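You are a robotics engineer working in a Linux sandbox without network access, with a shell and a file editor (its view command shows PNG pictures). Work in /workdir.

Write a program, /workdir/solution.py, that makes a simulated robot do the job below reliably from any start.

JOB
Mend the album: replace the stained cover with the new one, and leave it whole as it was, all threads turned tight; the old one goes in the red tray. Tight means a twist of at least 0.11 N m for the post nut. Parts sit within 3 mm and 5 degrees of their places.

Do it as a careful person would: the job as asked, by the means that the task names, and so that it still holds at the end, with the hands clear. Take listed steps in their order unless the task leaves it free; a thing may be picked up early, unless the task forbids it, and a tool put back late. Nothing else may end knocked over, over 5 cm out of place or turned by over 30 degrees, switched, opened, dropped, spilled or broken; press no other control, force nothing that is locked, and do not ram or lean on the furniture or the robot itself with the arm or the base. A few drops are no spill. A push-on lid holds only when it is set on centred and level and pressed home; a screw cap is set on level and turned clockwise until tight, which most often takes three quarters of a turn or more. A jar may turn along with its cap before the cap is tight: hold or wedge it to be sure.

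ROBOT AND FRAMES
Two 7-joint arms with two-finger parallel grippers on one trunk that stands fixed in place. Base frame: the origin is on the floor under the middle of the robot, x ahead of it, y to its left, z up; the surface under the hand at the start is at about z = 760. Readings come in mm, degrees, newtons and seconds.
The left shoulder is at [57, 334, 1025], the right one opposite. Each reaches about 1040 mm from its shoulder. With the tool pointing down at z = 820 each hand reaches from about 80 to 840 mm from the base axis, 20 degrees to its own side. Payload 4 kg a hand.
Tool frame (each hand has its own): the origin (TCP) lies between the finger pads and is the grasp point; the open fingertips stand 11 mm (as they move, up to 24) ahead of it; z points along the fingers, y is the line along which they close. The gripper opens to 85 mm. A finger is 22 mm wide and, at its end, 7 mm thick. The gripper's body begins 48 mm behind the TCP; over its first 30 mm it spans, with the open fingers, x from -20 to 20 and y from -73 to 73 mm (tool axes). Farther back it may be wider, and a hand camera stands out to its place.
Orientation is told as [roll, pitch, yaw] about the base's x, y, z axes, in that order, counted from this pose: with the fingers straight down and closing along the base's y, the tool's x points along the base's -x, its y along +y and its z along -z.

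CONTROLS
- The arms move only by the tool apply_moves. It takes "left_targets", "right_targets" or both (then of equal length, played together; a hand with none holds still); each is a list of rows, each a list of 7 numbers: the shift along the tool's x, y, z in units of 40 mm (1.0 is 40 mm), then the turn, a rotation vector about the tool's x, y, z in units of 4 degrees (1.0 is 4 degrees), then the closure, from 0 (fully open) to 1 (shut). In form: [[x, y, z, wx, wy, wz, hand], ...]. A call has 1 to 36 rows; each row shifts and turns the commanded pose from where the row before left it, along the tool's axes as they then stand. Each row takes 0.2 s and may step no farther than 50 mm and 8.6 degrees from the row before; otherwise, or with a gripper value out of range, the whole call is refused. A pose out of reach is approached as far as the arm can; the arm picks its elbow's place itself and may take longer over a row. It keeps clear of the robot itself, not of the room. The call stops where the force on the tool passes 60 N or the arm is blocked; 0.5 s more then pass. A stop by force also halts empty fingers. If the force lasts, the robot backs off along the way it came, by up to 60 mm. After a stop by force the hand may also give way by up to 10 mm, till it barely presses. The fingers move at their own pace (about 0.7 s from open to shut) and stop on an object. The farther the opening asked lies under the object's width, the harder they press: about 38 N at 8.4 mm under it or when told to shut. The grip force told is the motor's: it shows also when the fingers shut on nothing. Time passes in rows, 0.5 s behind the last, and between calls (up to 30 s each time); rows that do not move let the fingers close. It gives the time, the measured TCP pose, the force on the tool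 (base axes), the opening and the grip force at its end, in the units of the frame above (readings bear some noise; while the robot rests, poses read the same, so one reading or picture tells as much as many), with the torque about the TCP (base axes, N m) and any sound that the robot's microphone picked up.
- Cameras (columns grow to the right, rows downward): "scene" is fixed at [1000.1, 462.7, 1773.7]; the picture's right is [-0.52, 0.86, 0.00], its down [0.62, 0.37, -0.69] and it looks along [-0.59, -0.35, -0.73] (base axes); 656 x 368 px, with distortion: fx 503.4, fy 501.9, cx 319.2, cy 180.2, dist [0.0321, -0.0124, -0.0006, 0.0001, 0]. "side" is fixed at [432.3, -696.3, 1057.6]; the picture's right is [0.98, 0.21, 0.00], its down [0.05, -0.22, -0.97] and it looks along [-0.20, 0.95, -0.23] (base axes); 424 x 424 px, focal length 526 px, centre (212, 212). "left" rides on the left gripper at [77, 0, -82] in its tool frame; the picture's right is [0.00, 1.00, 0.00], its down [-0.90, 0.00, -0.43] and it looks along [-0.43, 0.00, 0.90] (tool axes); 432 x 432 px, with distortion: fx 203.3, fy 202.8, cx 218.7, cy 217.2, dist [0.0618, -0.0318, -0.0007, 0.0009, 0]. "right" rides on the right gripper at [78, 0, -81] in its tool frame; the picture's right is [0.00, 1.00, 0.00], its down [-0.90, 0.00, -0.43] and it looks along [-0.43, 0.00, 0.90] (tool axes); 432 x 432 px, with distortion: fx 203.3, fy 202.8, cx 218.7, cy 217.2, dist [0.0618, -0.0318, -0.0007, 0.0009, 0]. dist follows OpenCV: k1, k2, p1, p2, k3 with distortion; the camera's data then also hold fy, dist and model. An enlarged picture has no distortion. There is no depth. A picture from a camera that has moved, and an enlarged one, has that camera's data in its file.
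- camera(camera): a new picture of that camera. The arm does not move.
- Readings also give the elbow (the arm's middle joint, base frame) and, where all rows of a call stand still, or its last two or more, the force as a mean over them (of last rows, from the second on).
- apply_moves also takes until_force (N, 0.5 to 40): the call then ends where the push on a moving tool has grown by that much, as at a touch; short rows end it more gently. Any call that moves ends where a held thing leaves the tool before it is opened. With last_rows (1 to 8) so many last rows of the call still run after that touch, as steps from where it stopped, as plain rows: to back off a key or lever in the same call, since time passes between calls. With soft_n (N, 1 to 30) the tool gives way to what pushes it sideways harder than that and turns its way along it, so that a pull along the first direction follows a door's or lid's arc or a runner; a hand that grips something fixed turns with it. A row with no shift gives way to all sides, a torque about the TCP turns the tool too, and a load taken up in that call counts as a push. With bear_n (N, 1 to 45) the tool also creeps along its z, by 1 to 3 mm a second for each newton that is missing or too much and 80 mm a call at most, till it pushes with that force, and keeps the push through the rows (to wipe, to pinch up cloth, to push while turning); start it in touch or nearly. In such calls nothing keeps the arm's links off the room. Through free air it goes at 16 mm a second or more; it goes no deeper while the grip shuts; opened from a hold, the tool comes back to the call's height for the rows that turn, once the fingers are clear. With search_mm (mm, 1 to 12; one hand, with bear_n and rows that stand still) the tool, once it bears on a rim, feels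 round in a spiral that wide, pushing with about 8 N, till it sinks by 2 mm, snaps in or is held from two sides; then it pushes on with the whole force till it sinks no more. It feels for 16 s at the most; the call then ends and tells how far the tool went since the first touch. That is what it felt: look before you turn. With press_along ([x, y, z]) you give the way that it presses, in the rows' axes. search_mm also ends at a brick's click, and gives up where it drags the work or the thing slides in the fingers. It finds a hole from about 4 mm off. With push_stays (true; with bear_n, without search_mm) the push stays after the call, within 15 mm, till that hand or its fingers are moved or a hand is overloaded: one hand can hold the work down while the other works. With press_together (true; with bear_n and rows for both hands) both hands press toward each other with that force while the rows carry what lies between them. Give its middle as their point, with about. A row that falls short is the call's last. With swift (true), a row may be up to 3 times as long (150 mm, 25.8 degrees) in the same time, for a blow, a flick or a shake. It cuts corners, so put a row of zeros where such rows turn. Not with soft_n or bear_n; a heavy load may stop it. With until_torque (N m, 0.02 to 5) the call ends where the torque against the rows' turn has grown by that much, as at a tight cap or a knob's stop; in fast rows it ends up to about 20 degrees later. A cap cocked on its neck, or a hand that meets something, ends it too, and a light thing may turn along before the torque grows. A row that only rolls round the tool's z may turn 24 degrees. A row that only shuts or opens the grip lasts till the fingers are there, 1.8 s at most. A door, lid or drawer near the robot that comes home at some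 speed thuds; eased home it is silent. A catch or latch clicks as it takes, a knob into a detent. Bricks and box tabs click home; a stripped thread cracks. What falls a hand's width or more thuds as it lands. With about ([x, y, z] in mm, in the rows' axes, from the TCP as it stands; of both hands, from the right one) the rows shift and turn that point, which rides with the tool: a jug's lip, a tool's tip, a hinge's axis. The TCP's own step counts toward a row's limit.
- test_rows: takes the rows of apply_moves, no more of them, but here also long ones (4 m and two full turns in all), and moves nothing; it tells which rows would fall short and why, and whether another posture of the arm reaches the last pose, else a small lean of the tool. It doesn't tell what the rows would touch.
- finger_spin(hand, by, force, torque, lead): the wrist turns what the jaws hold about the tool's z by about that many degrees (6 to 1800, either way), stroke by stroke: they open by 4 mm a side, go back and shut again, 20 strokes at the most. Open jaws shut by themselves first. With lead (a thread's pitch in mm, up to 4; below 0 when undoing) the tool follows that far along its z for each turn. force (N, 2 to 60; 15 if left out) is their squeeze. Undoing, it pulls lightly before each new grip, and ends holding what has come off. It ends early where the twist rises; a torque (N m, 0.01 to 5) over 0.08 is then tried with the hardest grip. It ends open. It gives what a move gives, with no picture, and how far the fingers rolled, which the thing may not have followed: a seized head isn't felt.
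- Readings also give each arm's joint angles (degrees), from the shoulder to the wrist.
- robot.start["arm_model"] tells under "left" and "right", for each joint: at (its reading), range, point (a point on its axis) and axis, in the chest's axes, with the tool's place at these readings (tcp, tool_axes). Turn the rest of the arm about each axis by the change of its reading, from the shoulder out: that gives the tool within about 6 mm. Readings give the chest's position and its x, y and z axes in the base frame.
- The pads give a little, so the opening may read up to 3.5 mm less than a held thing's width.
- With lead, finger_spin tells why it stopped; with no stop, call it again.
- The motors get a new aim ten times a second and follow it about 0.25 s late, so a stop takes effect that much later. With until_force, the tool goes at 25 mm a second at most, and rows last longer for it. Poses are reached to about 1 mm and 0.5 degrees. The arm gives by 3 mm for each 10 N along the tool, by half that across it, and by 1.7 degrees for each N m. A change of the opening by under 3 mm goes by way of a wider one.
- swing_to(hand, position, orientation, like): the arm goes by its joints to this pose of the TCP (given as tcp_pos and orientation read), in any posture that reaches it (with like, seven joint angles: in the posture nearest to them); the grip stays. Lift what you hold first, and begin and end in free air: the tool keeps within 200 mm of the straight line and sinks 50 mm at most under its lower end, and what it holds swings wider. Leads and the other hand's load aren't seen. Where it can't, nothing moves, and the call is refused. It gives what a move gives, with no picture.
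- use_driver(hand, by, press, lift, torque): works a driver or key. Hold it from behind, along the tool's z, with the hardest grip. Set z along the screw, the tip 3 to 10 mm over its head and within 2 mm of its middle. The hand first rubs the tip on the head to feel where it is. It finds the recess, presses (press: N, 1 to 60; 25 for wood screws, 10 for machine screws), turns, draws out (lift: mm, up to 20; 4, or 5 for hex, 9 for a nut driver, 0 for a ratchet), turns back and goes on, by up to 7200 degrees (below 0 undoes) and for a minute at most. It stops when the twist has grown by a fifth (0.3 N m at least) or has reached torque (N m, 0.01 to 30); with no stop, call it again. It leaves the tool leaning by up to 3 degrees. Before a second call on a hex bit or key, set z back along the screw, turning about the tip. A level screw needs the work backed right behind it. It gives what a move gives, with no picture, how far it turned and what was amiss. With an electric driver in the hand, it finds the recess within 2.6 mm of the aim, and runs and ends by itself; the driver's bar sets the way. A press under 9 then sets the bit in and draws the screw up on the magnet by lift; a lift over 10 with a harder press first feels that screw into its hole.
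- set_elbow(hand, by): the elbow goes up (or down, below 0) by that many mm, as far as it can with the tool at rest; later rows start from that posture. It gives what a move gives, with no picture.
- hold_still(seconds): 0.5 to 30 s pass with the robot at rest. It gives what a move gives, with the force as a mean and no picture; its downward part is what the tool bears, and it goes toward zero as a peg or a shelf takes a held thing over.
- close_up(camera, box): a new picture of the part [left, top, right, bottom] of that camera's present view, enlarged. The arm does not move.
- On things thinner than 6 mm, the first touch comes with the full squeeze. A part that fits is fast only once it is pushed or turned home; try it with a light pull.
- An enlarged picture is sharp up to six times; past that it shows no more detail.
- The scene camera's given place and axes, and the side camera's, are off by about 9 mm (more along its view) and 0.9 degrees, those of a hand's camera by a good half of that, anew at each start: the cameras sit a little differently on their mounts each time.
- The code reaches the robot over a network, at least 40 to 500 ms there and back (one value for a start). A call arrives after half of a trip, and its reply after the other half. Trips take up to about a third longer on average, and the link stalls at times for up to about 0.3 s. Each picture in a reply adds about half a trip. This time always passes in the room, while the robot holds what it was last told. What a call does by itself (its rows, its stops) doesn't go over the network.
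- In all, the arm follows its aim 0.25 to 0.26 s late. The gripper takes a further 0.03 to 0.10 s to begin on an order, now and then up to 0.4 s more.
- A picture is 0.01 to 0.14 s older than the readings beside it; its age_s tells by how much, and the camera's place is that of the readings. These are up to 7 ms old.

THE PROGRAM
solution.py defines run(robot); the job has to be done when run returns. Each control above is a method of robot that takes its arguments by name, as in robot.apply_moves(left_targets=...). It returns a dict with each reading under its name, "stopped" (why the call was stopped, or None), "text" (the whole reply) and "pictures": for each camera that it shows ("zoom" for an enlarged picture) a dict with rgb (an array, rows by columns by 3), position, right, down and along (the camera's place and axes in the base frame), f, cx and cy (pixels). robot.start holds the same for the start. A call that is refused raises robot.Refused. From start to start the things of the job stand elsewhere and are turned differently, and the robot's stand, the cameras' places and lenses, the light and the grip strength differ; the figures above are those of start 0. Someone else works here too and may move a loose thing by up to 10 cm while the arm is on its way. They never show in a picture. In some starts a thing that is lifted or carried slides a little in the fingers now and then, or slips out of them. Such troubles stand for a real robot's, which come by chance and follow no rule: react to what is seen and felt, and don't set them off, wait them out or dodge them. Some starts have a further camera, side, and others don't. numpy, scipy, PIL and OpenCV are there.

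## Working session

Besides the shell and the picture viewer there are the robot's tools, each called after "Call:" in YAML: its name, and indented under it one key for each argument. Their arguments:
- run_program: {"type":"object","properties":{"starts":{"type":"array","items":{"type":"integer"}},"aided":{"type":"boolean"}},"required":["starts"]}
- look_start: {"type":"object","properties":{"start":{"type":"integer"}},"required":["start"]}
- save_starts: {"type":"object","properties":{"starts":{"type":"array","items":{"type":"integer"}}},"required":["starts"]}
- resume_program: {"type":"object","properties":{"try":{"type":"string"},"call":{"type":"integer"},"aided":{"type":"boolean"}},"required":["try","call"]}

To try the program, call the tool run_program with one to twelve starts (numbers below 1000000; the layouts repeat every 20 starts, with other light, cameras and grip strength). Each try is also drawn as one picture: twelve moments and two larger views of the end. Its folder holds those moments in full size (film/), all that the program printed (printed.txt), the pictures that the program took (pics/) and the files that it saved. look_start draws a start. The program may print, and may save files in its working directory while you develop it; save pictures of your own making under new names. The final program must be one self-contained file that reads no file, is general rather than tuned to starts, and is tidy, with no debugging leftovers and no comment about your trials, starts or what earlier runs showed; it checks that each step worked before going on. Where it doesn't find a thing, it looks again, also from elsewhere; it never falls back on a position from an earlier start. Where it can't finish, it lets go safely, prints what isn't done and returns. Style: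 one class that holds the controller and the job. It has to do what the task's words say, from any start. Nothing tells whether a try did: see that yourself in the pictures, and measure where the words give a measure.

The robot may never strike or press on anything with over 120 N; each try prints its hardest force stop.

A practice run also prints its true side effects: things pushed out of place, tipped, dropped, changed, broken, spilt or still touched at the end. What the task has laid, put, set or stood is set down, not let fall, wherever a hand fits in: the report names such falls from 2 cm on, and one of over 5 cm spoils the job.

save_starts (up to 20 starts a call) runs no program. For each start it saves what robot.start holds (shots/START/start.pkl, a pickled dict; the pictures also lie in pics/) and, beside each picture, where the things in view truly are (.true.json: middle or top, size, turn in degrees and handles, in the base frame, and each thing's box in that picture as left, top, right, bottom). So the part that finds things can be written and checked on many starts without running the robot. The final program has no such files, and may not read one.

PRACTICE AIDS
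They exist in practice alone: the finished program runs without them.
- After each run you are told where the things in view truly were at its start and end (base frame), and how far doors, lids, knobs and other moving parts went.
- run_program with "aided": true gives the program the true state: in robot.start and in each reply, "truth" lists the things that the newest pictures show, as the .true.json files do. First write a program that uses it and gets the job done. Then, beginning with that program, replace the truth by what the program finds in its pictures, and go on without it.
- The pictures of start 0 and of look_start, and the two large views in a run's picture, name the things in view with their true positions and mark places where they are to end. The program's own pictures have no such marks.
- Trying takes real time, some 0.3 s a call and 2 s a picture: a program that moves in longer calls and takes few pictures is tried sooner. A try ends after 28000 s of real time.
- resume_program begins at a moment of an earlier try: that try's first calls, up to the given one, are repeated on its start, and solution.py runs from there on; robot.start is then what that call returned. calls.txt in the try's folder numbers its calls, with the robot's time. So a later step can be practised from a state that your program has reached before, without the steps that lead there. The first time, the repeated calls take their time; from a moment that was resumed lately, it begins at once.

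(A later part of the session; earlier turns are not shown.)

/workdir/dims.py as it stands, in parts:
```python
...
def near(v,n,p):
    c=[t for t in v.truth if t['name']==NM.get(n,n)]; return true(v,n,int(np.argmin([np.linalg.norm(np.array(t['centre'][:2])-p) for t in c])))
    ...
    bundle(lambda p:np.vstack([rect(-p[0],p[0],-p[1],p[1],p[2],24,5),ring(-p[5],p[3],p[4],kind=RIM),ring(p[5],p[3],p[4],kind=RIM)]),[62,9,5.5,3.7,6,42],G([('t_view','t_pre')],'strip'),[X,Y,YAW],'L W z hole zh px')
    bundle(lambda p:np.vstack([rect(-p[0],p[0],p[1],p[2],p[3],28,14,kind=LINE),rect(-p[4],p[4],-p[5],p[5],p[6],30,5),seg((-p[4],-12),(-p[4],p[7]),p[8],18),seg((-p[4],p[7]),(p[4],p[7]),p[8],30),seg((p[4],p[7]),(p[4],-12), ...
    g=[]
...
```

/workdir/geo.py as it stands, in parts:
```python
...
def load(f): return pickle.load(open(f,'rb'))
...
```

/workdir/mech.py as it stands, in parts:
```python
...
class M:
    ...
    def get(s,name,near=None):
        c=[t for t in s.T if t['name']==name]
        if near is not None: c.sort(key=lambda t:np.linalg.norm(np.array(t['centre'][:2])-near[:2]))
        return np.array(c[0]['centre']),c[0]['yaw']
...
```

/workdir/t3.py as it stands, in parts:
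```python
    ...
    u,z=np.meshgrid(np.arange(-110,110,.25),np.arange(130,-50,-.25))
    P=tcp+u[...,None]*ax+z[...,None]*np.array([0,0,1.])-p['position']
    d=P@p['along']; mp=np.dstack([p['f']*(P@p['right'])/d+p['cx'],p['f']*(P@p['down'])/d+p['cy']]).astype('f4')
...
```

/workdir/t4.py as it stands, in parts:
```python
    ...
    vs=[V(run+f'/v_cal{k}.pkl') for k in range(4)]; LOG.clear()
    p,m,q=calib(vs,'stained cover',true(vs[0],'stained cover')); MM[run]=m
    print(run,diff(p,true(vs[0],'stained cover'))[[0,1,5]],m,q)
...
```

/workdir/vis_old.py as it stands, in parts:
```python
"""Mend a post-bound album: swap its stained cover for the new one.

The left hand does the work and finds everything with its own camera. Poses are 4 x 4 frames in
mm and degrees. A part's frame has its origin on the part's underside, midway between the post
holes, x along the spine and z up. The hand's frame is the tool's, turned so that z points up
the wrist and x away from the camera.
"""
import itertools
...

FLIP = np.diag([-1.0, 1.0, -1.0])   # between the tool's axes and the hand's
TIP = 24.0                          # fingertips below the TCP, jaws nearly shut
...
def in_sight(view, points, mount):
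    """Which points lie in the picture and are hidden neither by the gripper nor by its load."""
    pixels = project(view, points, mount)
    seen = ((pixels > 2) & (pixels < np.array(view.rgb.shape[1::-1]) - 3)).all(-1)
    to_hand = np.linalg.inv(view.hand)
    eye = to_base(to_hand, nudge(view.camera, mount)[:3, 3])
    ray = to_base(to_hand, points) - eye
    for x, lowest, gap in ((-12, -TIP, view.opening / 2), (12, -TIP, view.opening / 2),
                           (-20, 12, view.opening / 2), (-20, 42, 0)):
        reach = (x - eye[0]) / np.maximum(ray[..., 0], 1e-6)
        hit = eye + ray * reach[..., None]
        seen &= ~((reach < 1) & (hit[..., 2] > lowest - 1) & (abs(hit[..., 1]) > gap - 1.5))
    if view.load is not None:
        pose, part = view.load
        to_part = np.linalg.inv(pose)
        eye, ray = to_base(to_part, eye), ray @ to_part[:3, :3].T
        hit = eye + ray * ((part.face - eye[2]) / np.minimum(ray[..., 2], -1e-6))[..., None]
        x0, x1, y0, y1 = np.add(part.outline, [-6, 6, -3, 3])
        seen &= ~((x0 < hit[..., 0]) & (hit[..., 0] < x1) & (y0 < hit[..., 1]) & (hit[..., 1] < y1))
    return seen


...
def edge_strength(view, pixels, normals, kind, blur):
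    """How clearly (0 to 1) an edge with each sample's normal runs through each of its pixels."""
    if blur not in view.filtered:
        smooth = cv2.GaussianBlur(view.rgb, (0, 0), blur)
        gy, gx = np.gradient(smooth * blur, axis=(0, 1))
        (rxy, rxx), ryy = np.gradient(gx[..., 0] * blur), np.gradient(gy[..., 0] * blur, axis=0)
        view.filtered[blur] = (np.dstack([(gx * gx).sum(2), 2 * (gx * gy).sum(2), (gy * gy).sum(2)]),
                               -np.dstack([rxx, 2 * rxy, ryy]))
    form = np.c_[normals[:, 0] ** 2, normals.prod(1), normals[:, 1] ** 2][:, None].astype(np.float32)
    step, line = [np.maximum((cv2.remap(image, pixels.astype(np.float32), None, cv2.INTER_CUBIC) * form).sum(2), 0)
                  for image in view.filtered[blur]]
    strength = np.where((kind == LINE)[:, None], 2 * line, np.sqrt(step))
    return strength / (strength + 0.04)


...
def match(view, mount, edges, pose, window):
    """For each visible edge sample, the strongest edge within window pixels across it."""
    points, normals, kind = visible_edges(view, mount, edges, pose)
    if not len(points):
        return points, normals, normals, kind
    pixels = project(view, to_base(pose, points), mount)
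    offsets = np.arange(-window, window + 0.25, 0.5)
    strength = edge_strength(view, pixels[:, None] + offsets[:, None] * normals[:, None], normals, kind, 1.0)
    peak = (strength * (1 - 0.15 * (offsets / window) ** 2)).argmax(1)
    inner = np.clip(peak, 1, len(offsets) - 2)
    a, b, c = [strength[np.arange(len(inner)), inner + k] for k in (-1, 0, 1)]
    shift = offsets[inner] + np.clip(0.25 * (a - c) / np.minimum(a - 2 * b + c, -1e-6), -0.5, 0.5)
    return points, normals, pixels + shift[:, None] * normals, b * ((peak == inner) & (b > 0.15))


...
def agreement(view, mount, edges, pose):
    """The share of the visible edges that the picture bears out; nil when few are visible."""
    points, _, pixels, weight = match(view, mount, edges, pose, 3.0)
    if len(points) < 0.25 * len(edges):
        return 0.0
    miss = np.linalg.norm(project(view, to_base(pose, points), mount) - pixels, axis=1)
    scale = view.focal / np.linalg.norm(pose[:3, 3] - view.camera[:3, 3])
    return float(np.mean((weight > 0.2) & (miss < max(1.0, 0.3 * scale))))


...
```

```bash
cd /workdir
cat > vis.py <<'EOF'
"""Mend a post-bound album: swap its stained cover for the new one.

The left hand does the work and finds everything with its own camera. A pose is a 4 x 4 frame,
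a place is [x, y, z, roll, pitch, yaw], all in mm and degrees. A part's frame has its origin on
the part's underside, midway between the post holes, x along the spine and z up. The hand's
frame is the tool's, turned so that z points up the wrist and x away from the camera.
"""
import itertools
from types import SimpleNamespace

import cv2
import numpy as np
from scipy.optimize import least_squares
from scipy.spatial.transform import Rotation

X, Y, Z, ROLL, PITCH, YAW = range(6)
STEP, RIM, LINE, FLANK = range(4)   # kinds of edge: of a block, of a hole, printed, of a round side

FLIP = np.diag([-1.0, 1.0, -1.0])   # between the tool's axes and the hand's
TIP = 24.0                          # the fingertips below the TCP
POST_X = 42.0                       # the posts, from the middle of the spine
PAGES_TOP, BAR_TOP, STRIP_TOP, THREAD_TOP, POST_TOP = 22.0, 33.0, 39.0, 45.0, 49.0
TRAY_FLOOR = 4.0


def frame(x=0.0, y=0.0, z=0.0, roll=0.0, pitch=0.0, yaw=0.0):
    pose = np.eye(4)
    pose[:3, :3] = Rotation.from_euler("xyz", [roll, pitch, yaw], degrees=True).as_matrix()
    pose[:3, 3] = x, y, z
    return pose


def place_of(pose, yaw_near=0.0):
    """The place of a pose, its yaw within half a turn of the given one."""
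    pitch = np.degrees(np.arcsin(np.clip(-pose[2, 0], -1, 1)))
    roll, yaw = np.degrees(np.arctan2([pose[2, 1], pose[1, 0]], [pose[2, 2], pose[0, 0]]))
    return np.array([*pose[:3, 3], roll, pitch, yaw_near + wrap(yaw - yaw_near)])


def to_base(pose, points):
    return np.asarray(points, float) @ pose[:3, :3].T + pose[:3, 3]


def to_local(pose, points):
    return (np.asarray(points, float) - pose[:3, 3]) @ pose[:3, :3]


def heading(pose):
    return place_of(pose)[YAW]


def lean(pose):
    return np.degrees(np.arccos(np.clip(pose[2, 2], -1, 1)))


def wrap(angle, period=360.0):
    return (angle + period / 2) % period - period / 2


def apart(a, b):
    """The distance of two poses, seen from above."""
    return np.linalg.norm(a[:2, 3] - b[:2, 3])


def ramp(value, low, high):
    return np.clip((value - low) / (high - low), 0, 1)


def grid(*axes):
    return np.array(list(itertools.product(*axes)), float)


def path(corners, z, kind=STEP):
    """Edge samples as rows of point, tangent, the side (up or down) of their face, and kind."""
    samples = []
    for a, b in zip(corners, corners[1:]):
        length = np.hypot(*np.subtract(b, a))
        tangent = np.subtract(b, a) / length
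        samples += [[*(a + tangent * s), z, *tangent, 0, 1, kind]
                    for s in np.linspace(2.5, length - 2.5, max(5, int(length / 4)))]
    return np.array(samples)


def rectangle(x0, x1, y0, y1, z, kind=STEP):
    return path([(x0, y0), (x1, y0), (x1, y1), (x0, y1), (x0, y0)], z, kind)


def ring(x, radius, z, count=16, side=1, kind=RIM):
    turns = np.arange(count) * 2 * np.pi / count
    return np.array([[x + radius * c, radius * s, z, -s, c, 0, side, kind]
                     for c, s in zip(np.cos(turns), np.sin(turns))])


def flanks(x, radius, z0, z1):
    """The two outlines of an upright cylinder; in place of a side they carry their radius."""
    return np.array([[x, 0, z, 0, 0, 1, r, FLANK] for z in np.linspace(z0, z1, 8) for r in (-radius, radius)])


def post(x, foot):
    """A post that shows from the height foot upward."""
    return np.vstack([flanks(x, 2.5, foot + 2, POST_TOP - 2.5),
                      ring(x, 2.5, POST_TOP - 2), ring(x, 1.5, POST_TOP)])


def holes(radius, z):
    return np.vstack([ring(-POST_X, radius, z), ring(POST_X, radius, z)])


# What a part looks like: edges, and patches (colour, weight, x0, x1, y0, y1) at the height face,
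# whose weighted mean colours must sum to more than likeness. Its boxes are what the hand must miss.
COVER_EDGES = np.vstack([rectangle(-64.4, 64.4, -87.3, -23.2, 3, LINE),
                         path([(-75, -12), (-75, -97.6), (75, -97.6), (75, -12)], 2.7),
                         path([(75, -12), (75, 12), (-75, 12), (-75, -12)], 10.4)])
COVER_PATCHES = [("blue", 0.6, -72, 72, -96, -14), ("blue", -0.6, -84, 84, -107, 14),
                 ("red", 0.15, -73, 73, -11, 11), ("blue", -0.3, -73, 73, -10, 12)]
COVER = dict(boxes=[(-75, 75, -98, 12, 0, 3), (-75, 75, -12, 12, 0, 11)], face=5, period=360)
NUT = SimpleNamespace(
    edges=np.vstack([ring(0, 10.73, 12.9, 48, 1, STEP), ring(0, 10.73, 2.9, 48, -1, STEP), flanks(0, 10.8, 4, 12),
                     ring(0, 3.35, 13, 24), ring(0, 3.35, 0, 24, -1), ring(0, 8, 0, 24, -1)]),
    patches=[("brass", 1.3, -8, 8, -8, 8), ("brass", -1.3, -22, 22, -22, 22)], likeness=0.25,
    boxes=[(-11, 11, -11, 11, 0, 13)], face=10, period=0)
PARTS = {
    "new cover": SimpleNamespace(
        edges=np.vstack([COVER_EDGES, holes(4.15, 11)]),
        patches=COVER_PATCHES + [("blue", 0.4, -45, 15, -80, -35)], likeness=0.45, **COVER),
    "stained cover": SimpleNamespace(
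        edges=COVER_EDGES,
        patches=COVER_PATCHES + [("light", 0.2, -45, 15, -80, -35), ("blue", -0.7, -45, 15, -80, -35),
                                 ("blue", 0.3, 48, 72, -94, -16), ("blue", 0.2, -72, -60, -94, -16)],
        likeness=0.38, **COVER),
    "album": SimpleNamespace(
        edges=np.vstack([rectangle(-71, 71, -94, 10.2, PAGES_TOP),
                         post(-POST_X, PAGES_TOP), post(POST_X, PAGES_TOP)]),
        patches=[("light", 2.0, -71, 71, -94, 10), ("light", -2.0, -84, 84, -107, 23),
                 ("brass", 0.5, -48, -36, -6, 6), ("brass", 0.5, 36, 48, -6, 6)], likeness=0.3,
        boxes=[(-75, 75, -98, 12, 0, PAGES_TOP)] + [(x - 3, x + 3, -3, 3, 0, POST_TOP) for x in (-POST_X, POST_X)],
        face=PAGES_TOP, period=360),
    "strip": SimpleNamespace(
        edges=np.vstack([rectangle(-62, 62, -9, 9, 5.2), holes(3.44, 5)]),
        patches=[("wood", 1.6, -61, 61, -8, 8), ("wood", -1.6, -72, 72, -18, 18)], likeness=0.25,
        boxes=[(-62, 62, -9, 9, 0, 6)], face=6, period=180),
    "near nut": NUT,
    "far nut": NUT,
    "tray": SimpleNamespace(
        edges=np.vstack([path([(-82, -76), (82, -76)], 22), path([(97, -62), (97, 62)], 22),
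                         path([(82, 76), (-82, 76)], 22), path([(-97, 62), (-97, -62)], 22)]),
        patches=[("red", 2.6, -96, 96, -76, 76), ("red", -1.1, -76, 76, -56, 56),
                 ("red", -1.0, -120, 120, -100, 100)], likeness=0.45,
        boxes=[(-97, 97, -77, 77, 0, TRAY_FLOOR), (-97, 97, -77, -70, 0, 22), (-97, 97, 70, 77, 0, 22),
               (-97, -90, -77, 77, 0, 22), (90, 97, -77, 77, 0, 22)], face=18, period=180),
    "cover rest": SimpleNamespace(
        boxes=[(-54, -44, -88, 2, -12, 0), (44, 54, -88, 2, -12, 0), (-54, 54, -49, -37, -12, 0)]),
}


def corners_of(part):
    return np.vstack([grid(box[0:2], box[2:4], box[4:6]) for box in part.boxes])


def middle_of(part):
    corners = corners_of(part)
    return (corners.min(0) + corners.max(0)) / 2


def make_view(picture, mount, hand, opening, load):
    """An undistorted picture with its camera, the hand, and the load (its pose in the hand, part)."""
    camera = np.eye(4)
    camera[:3, :3] = Rotation.from_matrix(np.transpose([picture[k] for k in ("right", "down", "along")])).as_matrix()
    camera[:3, 3] = picture["position"]
    rgb, focal, centre = picture["rgb"], picture["f"], np.array([picture["cx"], picture["cy"]]) - 0.5
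    if picture.get("dist") is not None:
        real, ideal = [np.array([[focal, 0, centre[0]], [0, fy, centre[1]], [0, 0, 1]]) for fy in (picture["fy"], focal)]
        rgb = cv2.undistort(rgb, real, np.array(picture["dist"], float), None, ideal)
    return SimpleNamespace(rgb=rgb.astype(np.float32) / 255, camera=camera @ mount, focal=focal, centre=centre,
                           hand=hand, opening=opening, load=load, filtered={})


def project(view, points):
    local = to_local(view.camera, points)
    return view.focal * local[..., :2] / np.maximum(local[..., 2:], 1) + view.centre


def in_sight(view, points):
    """Which points lie in the picture and are hidden neither by the gripper nor by its load."""
    pixels = project(view, points)
    seen = ((pixels > 2) & (pixels < np.array(view.rgb.shape[1::-1]) - 3)).all(-1)
    eye = to_local(view.hand, view.camera[:3, 3])
    ray = to_local(view.hand, points) - eye
    for x, lowest, gap in ((-12, -TIP, view.opening / 2), (12, -TIP, view.opening / 2),
                           (-20, 12, view.opening / 2), (-20, 42, 0)):
        reach = (x - eye[X]) / np.maximum(ray[..., X], 1e-6)
        hit = eye + ray * reach[..., None]
        seen &= ~((reach < 1) & (hit[..., Z] > lowest - 1) & (abs(hit[..., Y]) > gap - 1.5))
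    if view.load is not None:
        in_hand, part = view.load
        eye, ray = to_local(in_hand, eye), ray @ in_hand[:3, :3]
        hit = eye + ray * ((part.face - eye[Z]) / np.minimum(ray[..., Z], -1e-6))[..., None]
        x0, x1, y0, y1 = np.add(part.boxes[0][:4], [-6, 6, -4, 4])
        seen &= ~((x0 < hit[..., X]) & (hit[..., X] < x1) & (y0 < hit[..., Y]) & (hit[..., Y] < y1))
    return seen


def colours_at(view, points):
    """How much (0 to 1) of each colour the picture shows at a sheet of points; nil out of sight."""
    rgb = cv2.remap(cv2.GaussianBlur(view.rgb, (0, 0), 0.7), project(view, points).astype(np.float32),
                    None, cv2.INTER_LINEAR)
    r, g, b = np.moveaxis(rgb, -1, 0)
    dark, bright = np.percentile(view.rgb[::4, ::4, 1], [35, 99])
    dark = min(dark, 0.45 * bright)
    light = ramp((g - dark) / (bright - dark), 0.22, 0.42)
    red = ramp((r - g) / (r + g + 0.08), 0.15, 0.21)
    colours = {"blue": ramp((b - r) / (b + r + 0.08), 0.06, 0.14), "red": red, "light": light,
               "brass": ramp((g - b) / (g + b + 0.2), 0.18, 0.3),
               "wood": light * ramp((r - b) / (r + b + 0.08), 0.04, 0.1) * (1 - red)}
    colours["bare"] = 1 - np.max([colours["blue"], red, colours["brass"], ramp(light, 0.6, 1)], axis=0)
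    seen = in_sight(view, points)
    return {name: (share * seen).astype(np.float32) for name, share in colours.items()}


def sheet(x0, x1, y0, y1, z, grain):
    x, y = np.mgrid[x0:x1 + grain:grain, y0:y1 + grain:grain]
    return np.stack([x, y, np.full(x.shape, z)], -1)


def likeness(view, part, pose):
    return sum(weight * colours_at(view, to_base(pose, sheet(*area, part.face, 2.0)))[colour].mean()
               for colour, weight, *area in part.patches)


def rough_poses(view, part, near, reach):
    """Level poses, as high as near and within reach of it, where the colours are like the part's."""
    size = 1.35 * np.abs([patch[2:] for patch in part.patches]).max()
    grain, (x, y, z) = (1.5 if part is NUT else 3.0), near[:3, 3]
    points = sheet(x - reach - size, x + reach + size, y - reach - size, y + reach + size, z + part.face, grain)
    colours = colours_at(view, points)
    half = int(size / grain)
    offsets = sheet(-half, half, -half, half, 0, 1) * grain
    best, best_yaw = np.full(points.shape[:2], -1.0), np.zeros(points.shape[:2])
    for yaw in np.arange(-part.period / 2, part.period / 2 + 1, 5.0):
        u, v, _ = np.moveaxis(to_local(frame(yaw=yaw), offsets), -1, 0)
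        kernels = {}
        for colour, weight, x0, x1, y0, y1 in part.patches:
            inside = ((x0 <= u) & (u <= x1) & (y0 <= v) & (v <= y1)).astype(np.float32)
            kernels[colour] = kernels.get(colour, 0) + inside * (weight / inside.sum())
        score = sum(cv2.filter2D(colours[colour], -1, kernel, borderType=cv2.BORDER_CONSTANT)
                    for colour, kernel in kernels.items())
        best_yaw[score > best] = yaw
        best = np.maximum(best, score)
    best[np.linalg.norm(points[..., :2] - (x, y), axis=-1) > reach] = -1
    found = []
    while best.max() > part.likeness and len(found) < 4:
        top = np.unravel_index(best.argmax(), best.shape)
        found.append(frame(*points[top][:2], z, yaw=best_yaw[top]))
        best[np.linalg.norm(points - points[top], axis=-1) < size / 2] = -1
    return found


def facing_edges(view, edges, pose):
    """The edge samples that face the camera, with the flanks moved out to the outline."""
    side, kind = edges[:, 6], edges[:, 7]
    to_eye = to_local(pose, view.camera[:3, 3]) - edges[:, :3]
    to_eye /= np.linalg.norm(to_eye, axis=1, keepdims=True)
    sideways = np.cross(edges[:, 3:6], to_eye)
    aslant = np.linalg.norm(sideways, axis=1) + 1e-9
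    moved = edges.copy()
    moved[:, :3] += sideways * ((kind == FLANK) * side / aslant)[:, None]
    return moved[np.where(kind == FLANK, aslant > 0.25,
                          (side * to_eye[:, Z] > 0.15) | (kind == STEP) & (sideways[:, Z] < -0.15))]


def visible_edges(view, edges, pose):
    """The model's edges that this view shows: points in the part, normals in the picture, kinds."""
    edges = facing_edges(view, edges, pose)
    edges = edges[in_sight(view, to_base(pose, edges[:, :3]))]
    along = (project(view, to_base(pose, edges[:, :3] + 0.1 * edges[:, 3:6]))
             - project(view, to_base(pose, edges[:, :3])))
    return edges[:, :3], along[:, ::-1] * [1, -1] / (np.linalg.norm(along, axis=1, keepdims=True) + 1e-9), edges[:, 7]


def edge_strength(view, pixels, normals, kind, blur):
    """How clearly (0 to 1) an edge with each sample's normal runs through each of its pixels."""
    if blur not in view.filtered:
        gy, gx = np.gradient(cv2.GaussianBlur(view.rgb, (0, 0), blur) * blur, axis=(0, 1))
        (rxy, rxx), ryy = np.gradient(gx[..., 0] * blur), np.gradient(gy[..., 0] * blur, axis=0)
        view.filtered[blur] = (np.dstack([(gx * gx).sum(2), 2 * (gx * gy).sum(2), (gy * gy).sum(2)]),
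                               -np.dstack([rxx, 2 * rxy, ryy]))
    form = np.c_[normals[:, 0] ** 2, normals.prod(1), normals[:, 1] ** 2][:, None].astype(np.float32)
    step, line = [np.maximum((cv2.remap(image, pixels.astype(np.float32), None, cv2.INTER_CUBIC) * form).sum(2), 0)
                  for image in view.filtered[blur]]
    strength = np.where((kind == LINE)[:, None], 2 * line, np.sqrt(step))
    return strength / (strength + 0.04)


def search(views, edges, pose, spreads):
    """The pose with the clearest edges, by ever narrower random samples about the best so far."""
    random = np.random.default_rng(0)
    best = random.normal(0, spreads, (40, 6))
    best -= best.mean(0)
    for _ in range(12):
        changes = random.multivariate_normal(best.mean(0), 1.2 * np.cov(best.T), 400)
        turns = Rotation.from_euler("xyz", changes[:, 3:], degrees=True).as_matrix()
        score = -0.002 * np.sum((changes / np.maximum(spreads, 1e-3)) ** 2, axis=1)
        for view in views:
            points, normals, kind = visible_edges(view, edges, pose @ frame(*best.mean(0)))
            if len(points):
                pixels = project(view, to_base(pose, (turns @ points.T).transpose(2, 0, 1) + changes[:, :3]))
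                blur = float(np.clip(round(np.median(pixels.std(1)) / 3), 1, 4))
                score += edge_strength(view, pixels, normals, kind, blur).mean(0) / len(views)
        best = changes[np.argsort(score)[-30:]]
    return pose @ frame(*best[-1])


def match(view, edges, pose, window):
    """For each visible edge sample, the strongest edge within window pixels across it."""
    points, normals, kind = visible_edges(view, edges, pose)
    if not len(points):
        return points, normals, normals, kind
    pixels = project(view, to_base(pose, points))
    offsets = np.arange(-window, window + 0.25, 0.5)
    strength = edge_strength(view, pixels[:, None] + offsets[:, None] * normals[:, None], normals, kind, 1.0)
    peak = (strength * (1 - 0.15 * (offsets / window) ** 2)).argmax(1)
    inner = np.clip(peak, 1, len(offsets) - 2)
    a, b, c = [strength[np.arange(len(inner)), inner + k] for k in (-1, 0, 1)]
    shift = offsets[inner] + np.clip(0.25 * (a - c) / np.minimum(a - 2 * b + c, -1e-6), -0.5, 0.5)
    return points, normals, pixels + shift[:, None] * normals, b * ((peak == inner) & (b > 0.15))


def solve(views, matches, pose, spreads, camera_spreads=(0,) * 6):
    """Least squares for the pose and for an error that all the views' cameras share."""
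    spreads = np.r_[spreads, camera_spreads].astype(float)
    free = np.flatnonzero(spreads)

    def unpack(values):
        change = np.zeros(12)
        change[free] = values
        return pose @ frame(*change[:6]), frame(*change[6:])

    def misses(values):
        tried, error = unpack(values)
        found = [0.3 * values / spreads[free]]
        for view, (points, normals, pixels, weight) in zip(views, matches):
            lens = SimpleNamespace(camera=view.camera @ error, focal=view.focal, centre=view.centre)
            found.append(np.sum((project(lens, to_base(tried, points)) - pixels) * normals, axis=1) * weight)
        return np.concatenate(found)

    start = np.zeros(len(free))
    if any(camera_spreads):
        start = least_squares(misses, start).x
    return unpack(least_squares(misses, start, loss="cauchy", f_scale=0.4, max_nfev=30).x)


def agreement(view, edges, pose):
    """The share of the visible edges that the picture bears out; nil when few are visible."""
    points, _, pixels, weight = match(view, edges, pose, 3.0)
    if len(points) <= 0.3 * len(facing_edges(view, edges, pose)):
        return 0.0
    miss = np.linalg.norm(project(view, to_base(pose, points)) - pixels, axis=1)
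    scale = view.focal / np.linalg.norm(pose[:3, 3] - view.camera[:3, 3])
    return float(np.mean((weight > 0.15) & (miss < max(1.0, 0.3 * scale))))


def fit(views, edges, pose, spreads):
    """The pose that fits the views, and how well. Spreads tell how far each axis may be off."""
    found = []
    for start in (pose, search(views, edges, pose, spreads)):
        for window in (4.0, 3.0, 2.0):
            start, _ = solve(views, [match(view, edges, start, window) for view in views], start, spreads)
        found.append((start, np.mean([agreement(view, edges, start) for view in views])))
    return max(found, key=lambda result: result[1])
EOF
cat > off.py <<'EOF'
from vis import *
import pickle,glob,time,os
np.set_printoptions(precision=2,suppress=True,linewidth=220)
def V(f,mount=np.eye(4),load=None):
    d=pickle.load(open(f,'rb')); H=np.eye(4); H[:3,:3]=d['tcp'][1]@FLIP; H[:3,3]=d['tcp'][0]
    v=make_view(d['pic'],mount,H,d['opening'],load); v.truth=d.get('truth',[]); return v
NM={'strip':'spine strip','near nut':'post nut','far nut':'post nut','tray':'red tray'}
def true(v,name,p=None):
    p=v.hand[:2,3] if p is None else p
    t=min([t for t in v.truth if t['name']==NM.get(name,name) and 'centre' in t],key=lambda t:np.linalg.norm(np.array(t['centre'][:2])-p))
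    return frame(*t['centre'][:2],t['foot_top_z'][0],yaw=t['yaw']+90)@frame(y=43 if 'cover' in name or name=='album' else 0)
def diff(a,b): return place_of(np.linalg.inv(b)@a)
def draw(v,items,sc=1):
    im=cv2.resize((v.rgb*255).astype('u1'),None,fx=sc,fy=sc,interpolation=cv2.INTER_CUBIC)
    for e,p in items:
        pts,n,px,w=match(v,e,p,3.); s=v.focal/np.linalg.norm(p[:3,3]-v.camera[:3,3])
        for u,q,ww in zip(project(v,to_base(p,pts)),px,w):
            cv2.circle(im,tuple(int(x) for x in ((u+.5)*sc-.5)*8),10,(0,255,0) if ww>.15 and np.linalg.norm(u-q)<max(1,.3*s) else (255,0,255),-1,cv2.LINE_AA,3)
    return im[:,:,::-1]
def calib(vs,name,guess):
    E=PARTS[name].edges; ms=[match(v,E,fit([v],E,guess,(8,8,10,1,1,3))[0],2.) for v in vs]; M=np.eye(4); pose=guess
    for k in range(3):
        pose,err=solve(vs,ms,pose,(20,20,0,0,0,10),(8,8,8,1,1,1)); M=M@err
        for v in vs: v.camera=v.camera@err
        ms=[match(v,E,pose,2.5) for v in vs]
    return pose,M,[round(agreement(v,E,pose),2) for v in vs]
RUNS=['runs/013_start3']+sorted(glob.glob('runs/014*'))
if __name__=='__main__':
    MM={}
    for r in RUNS:
        vs=[V(r+f'/v_cal{k}.pkl') for k in range(4)]; T=true(vs[0],'stained cover'); t=time.time()
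        p,MM[r],q=calib(vs,'stained cover',T@frame(5,-5,0,0,0,3)); print(r,diff(p,T),place_of(MM[r]),q,'%.1f'%(time.time()-t))
    pickle.dump(MM,open('mounts.pkl','wb'))
EOF
python3 off.py
cat > t5.py <<'EOF'
from off import *
MM=pickle.load(open('mounts.pkl','rb')); rng=np.random.default_rng(1)
for f,n,sp in [('o_view','stained cover',(8,8,0,0,0,6)),('cal0','stained cover',(8,8,0,0,0,6)),('n_view','new cover',(8,8,0,0,0,6)),('n_on','new cover',(8,8,0,0,0,6)),('bare','album',(8,8,0,0,0,6)),('s_view','strip',(4,4,0,0,0,3)),('t_view','strip',(4,4,0,0,0,3)),('u0top','near nut',(3,3,0,0,0,0)),('r0top','near nut',(3,3,0,0,0,0)),('u1pre','near nut',(2,2,0,0,0,0)),('over','tray',(8,8,0,0,0,4)),('intray','tray',(8,8,0,0,0,4)),('intray','stained cover',(8,8,0,0,0,6)),('n_view','new cover',(10,10,12,12,8,6))]:
    out=[];Q=[];L=[];t=time.time()
    for r in RUNS:
        if not os.path.exists(r+f'/v_{f}.pkl'): continue
        v=V(r+f'/v_{f}.pkl',MM[r]); T=true(v,n); P=PARTS[n]; p0,q0=fit([v],P.edges,T,np.minimum(sp,1)); Q.append(q0); L.append(likeness(v,P,p0))
        for k in range(4):
            p,q=fit([v],P.edges,T@frame(*rng.uniform(-1.5,1.5,6)*sp),sp); out.append((np.abs(diff(p,p0)).max()<1,q))
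    print(f,n,'ok %d/%d'%(sum(o[0] for o in out),len(out)),'q',np.array(Q),'like',np.array(L),'bad q',np.array([q for ok,q in out if not ok]),'%.2fs'%((time.time()-t)/len(out)))
EOF
python3 t5.py
```

```text
runs/013_start3 [ 0.38  0.07  0.    0.   -0.   -0.17] [-0.02  3.37 -4.79 -0.36 -0.8   0.22] [0.96, 0.86, 0.97, 0.87] 4.9
runs/014_start2 [-0.12 -0.01  0.    0.   -0.   -0.6 ] [ 2.27 -1.96 -4.46 -0.54  0.02  0.3 ] [0.96, 0.84, 0.96, 0.86] 4.4
runs/014_start4 [-0.06  0.25  0.    0.   -0.   -0.29] [ 2.3   1.59  3.47 -0.07  0.05 -0.15] [0.94, 0.85, 0.97, 0.87] 4.1
runs/014_start5 [-0.48 -0.24  0.    0.   -0.   -0.06] [ 0.7  -4.86 -0.72 -0.09  0.07 -0.36] [0.96, 0.85, 0.96, 0.84] 5.3
runs/014_start6 [ 0.27  0.04  0.    0.   -0.   -0.4 ] [ 1.5   9.91  2.43  0.21  0.35 -0.28] [0.92, 0.85, 0.9, 0.87] 4.6
o_view stained cover ok 20/20 q [0.97 0.97 0.99 0.99 0.97] like [0.69 0.83 0.77 0.77 0.71] bad q [] 1.01s
cal0 stained cover ok 20/20 q [0.96 0.97 0.95 0.96 0.93] like [0.76 0.74 0.74 0.73 0.75] bad q [] 0.93s
n_view new cover ok 20/20 q [0.95 0.96 0.95 0.97 0.96] like [0.71 0.78 0.75 0.72 0.74] bad q [] 1.14s
n_on new cover ok 16/16 q [0.92 0.9  0.88 0.9 ] like [0.77 0.74 0.73 0.72] bad q [] 1.54s
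bare album ok 20/20 q [0.73 0.79 0.77 0.78 0.71] like [0.81 0.87 0.89 0.86 0.87] bad q [] 1.18s
s_view strip ok 20/20 q [0.88 0.78 0.85 0.77 0.83] like [0.61 0.92 0.68 0.59 0.51] bad q [] 0.75s
t_view strip ok 16/16 q [1. 1. 1. 1.] like [0.92 0.92 0.9  0.6 ] bad q [] 0.55s
u0top near nut ok 4/20 q [0.   0.93 0.   0.   0.  ] like [0.   0.93 0.   0.   0.  ] bad q [0. 0. 0. 0. 0. 0. 0. 0. 0. 0. 0. 0. 0. 0. 0. 0.] 0.16s
r0top near nut ok 16/16 q [0.99 0.96 1.   0.88] like [0.07 0.03 0.08 0.08] bad q [] 0.45s
u1pre near nut ok 20/20 q [0.88 0.92 0.95 0.89 0.96] like [0.05 0.07 0.06 0.1  0.09] bad q [] 0.55s
over tray ok 19/20 q [0.96 0.78 0.78 0.95 0.8 ] like [0.83 0.84 0.84 0.83 0.85] bad q [0.83] 0.58s
intray tray ok 8/20 q [0.57 0.52 0.64 0.51 0.64] like [0.74 0.8  0.79 0.8  0.79] bad q [0.56 0.54 0.55 0.53 0.68 0.53 0.68 0.51 0.64 0.56 0.57 0.64] 0.65s
intray stained cover ok 20/20 q [0.6  0.87 0.85 0.93 0.9 ] like [0.79 0.81 0.84 0.81 0.83] bad q [] 0.90s
n_view new cover ok 20/20 q [0.97 0.97 0.96 0.97 0.96] like [0.71 0.78 0.75 0.72 0.73] bad q [] 1.27s
```

```bash
cd /workdir && ls && wc -l *.py
```

```text
base.py
col.py
dims.py
exp.py
fit0.py
geo.py
m007.pkl
m_left.png
m_right.png
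m_scene0.png
m_scene1.png
mech.py
mont.py
mounts.pkl
off.py
pics
runs
shots
solution.py
start0
summ.py
t.png
t1.py
t2.py
t3.py
t4.py
t5.py
tile.py
vis.py
vis_old.py
   51 base.py
    9 col.py
   55 dims.py
   23 exp.py
   56 fit0.py
   18 geo.py
   68 mech.py
   12 mont.py
   33 off.py
   91 solution.py
   15 summ.py
    8 t1.py
   16 t2.py
   13 t3.py
   16 t4.py
   10 t5.py
   10 tile.py
  369 vis.py
  309 vis_old.py
 1182 total
```

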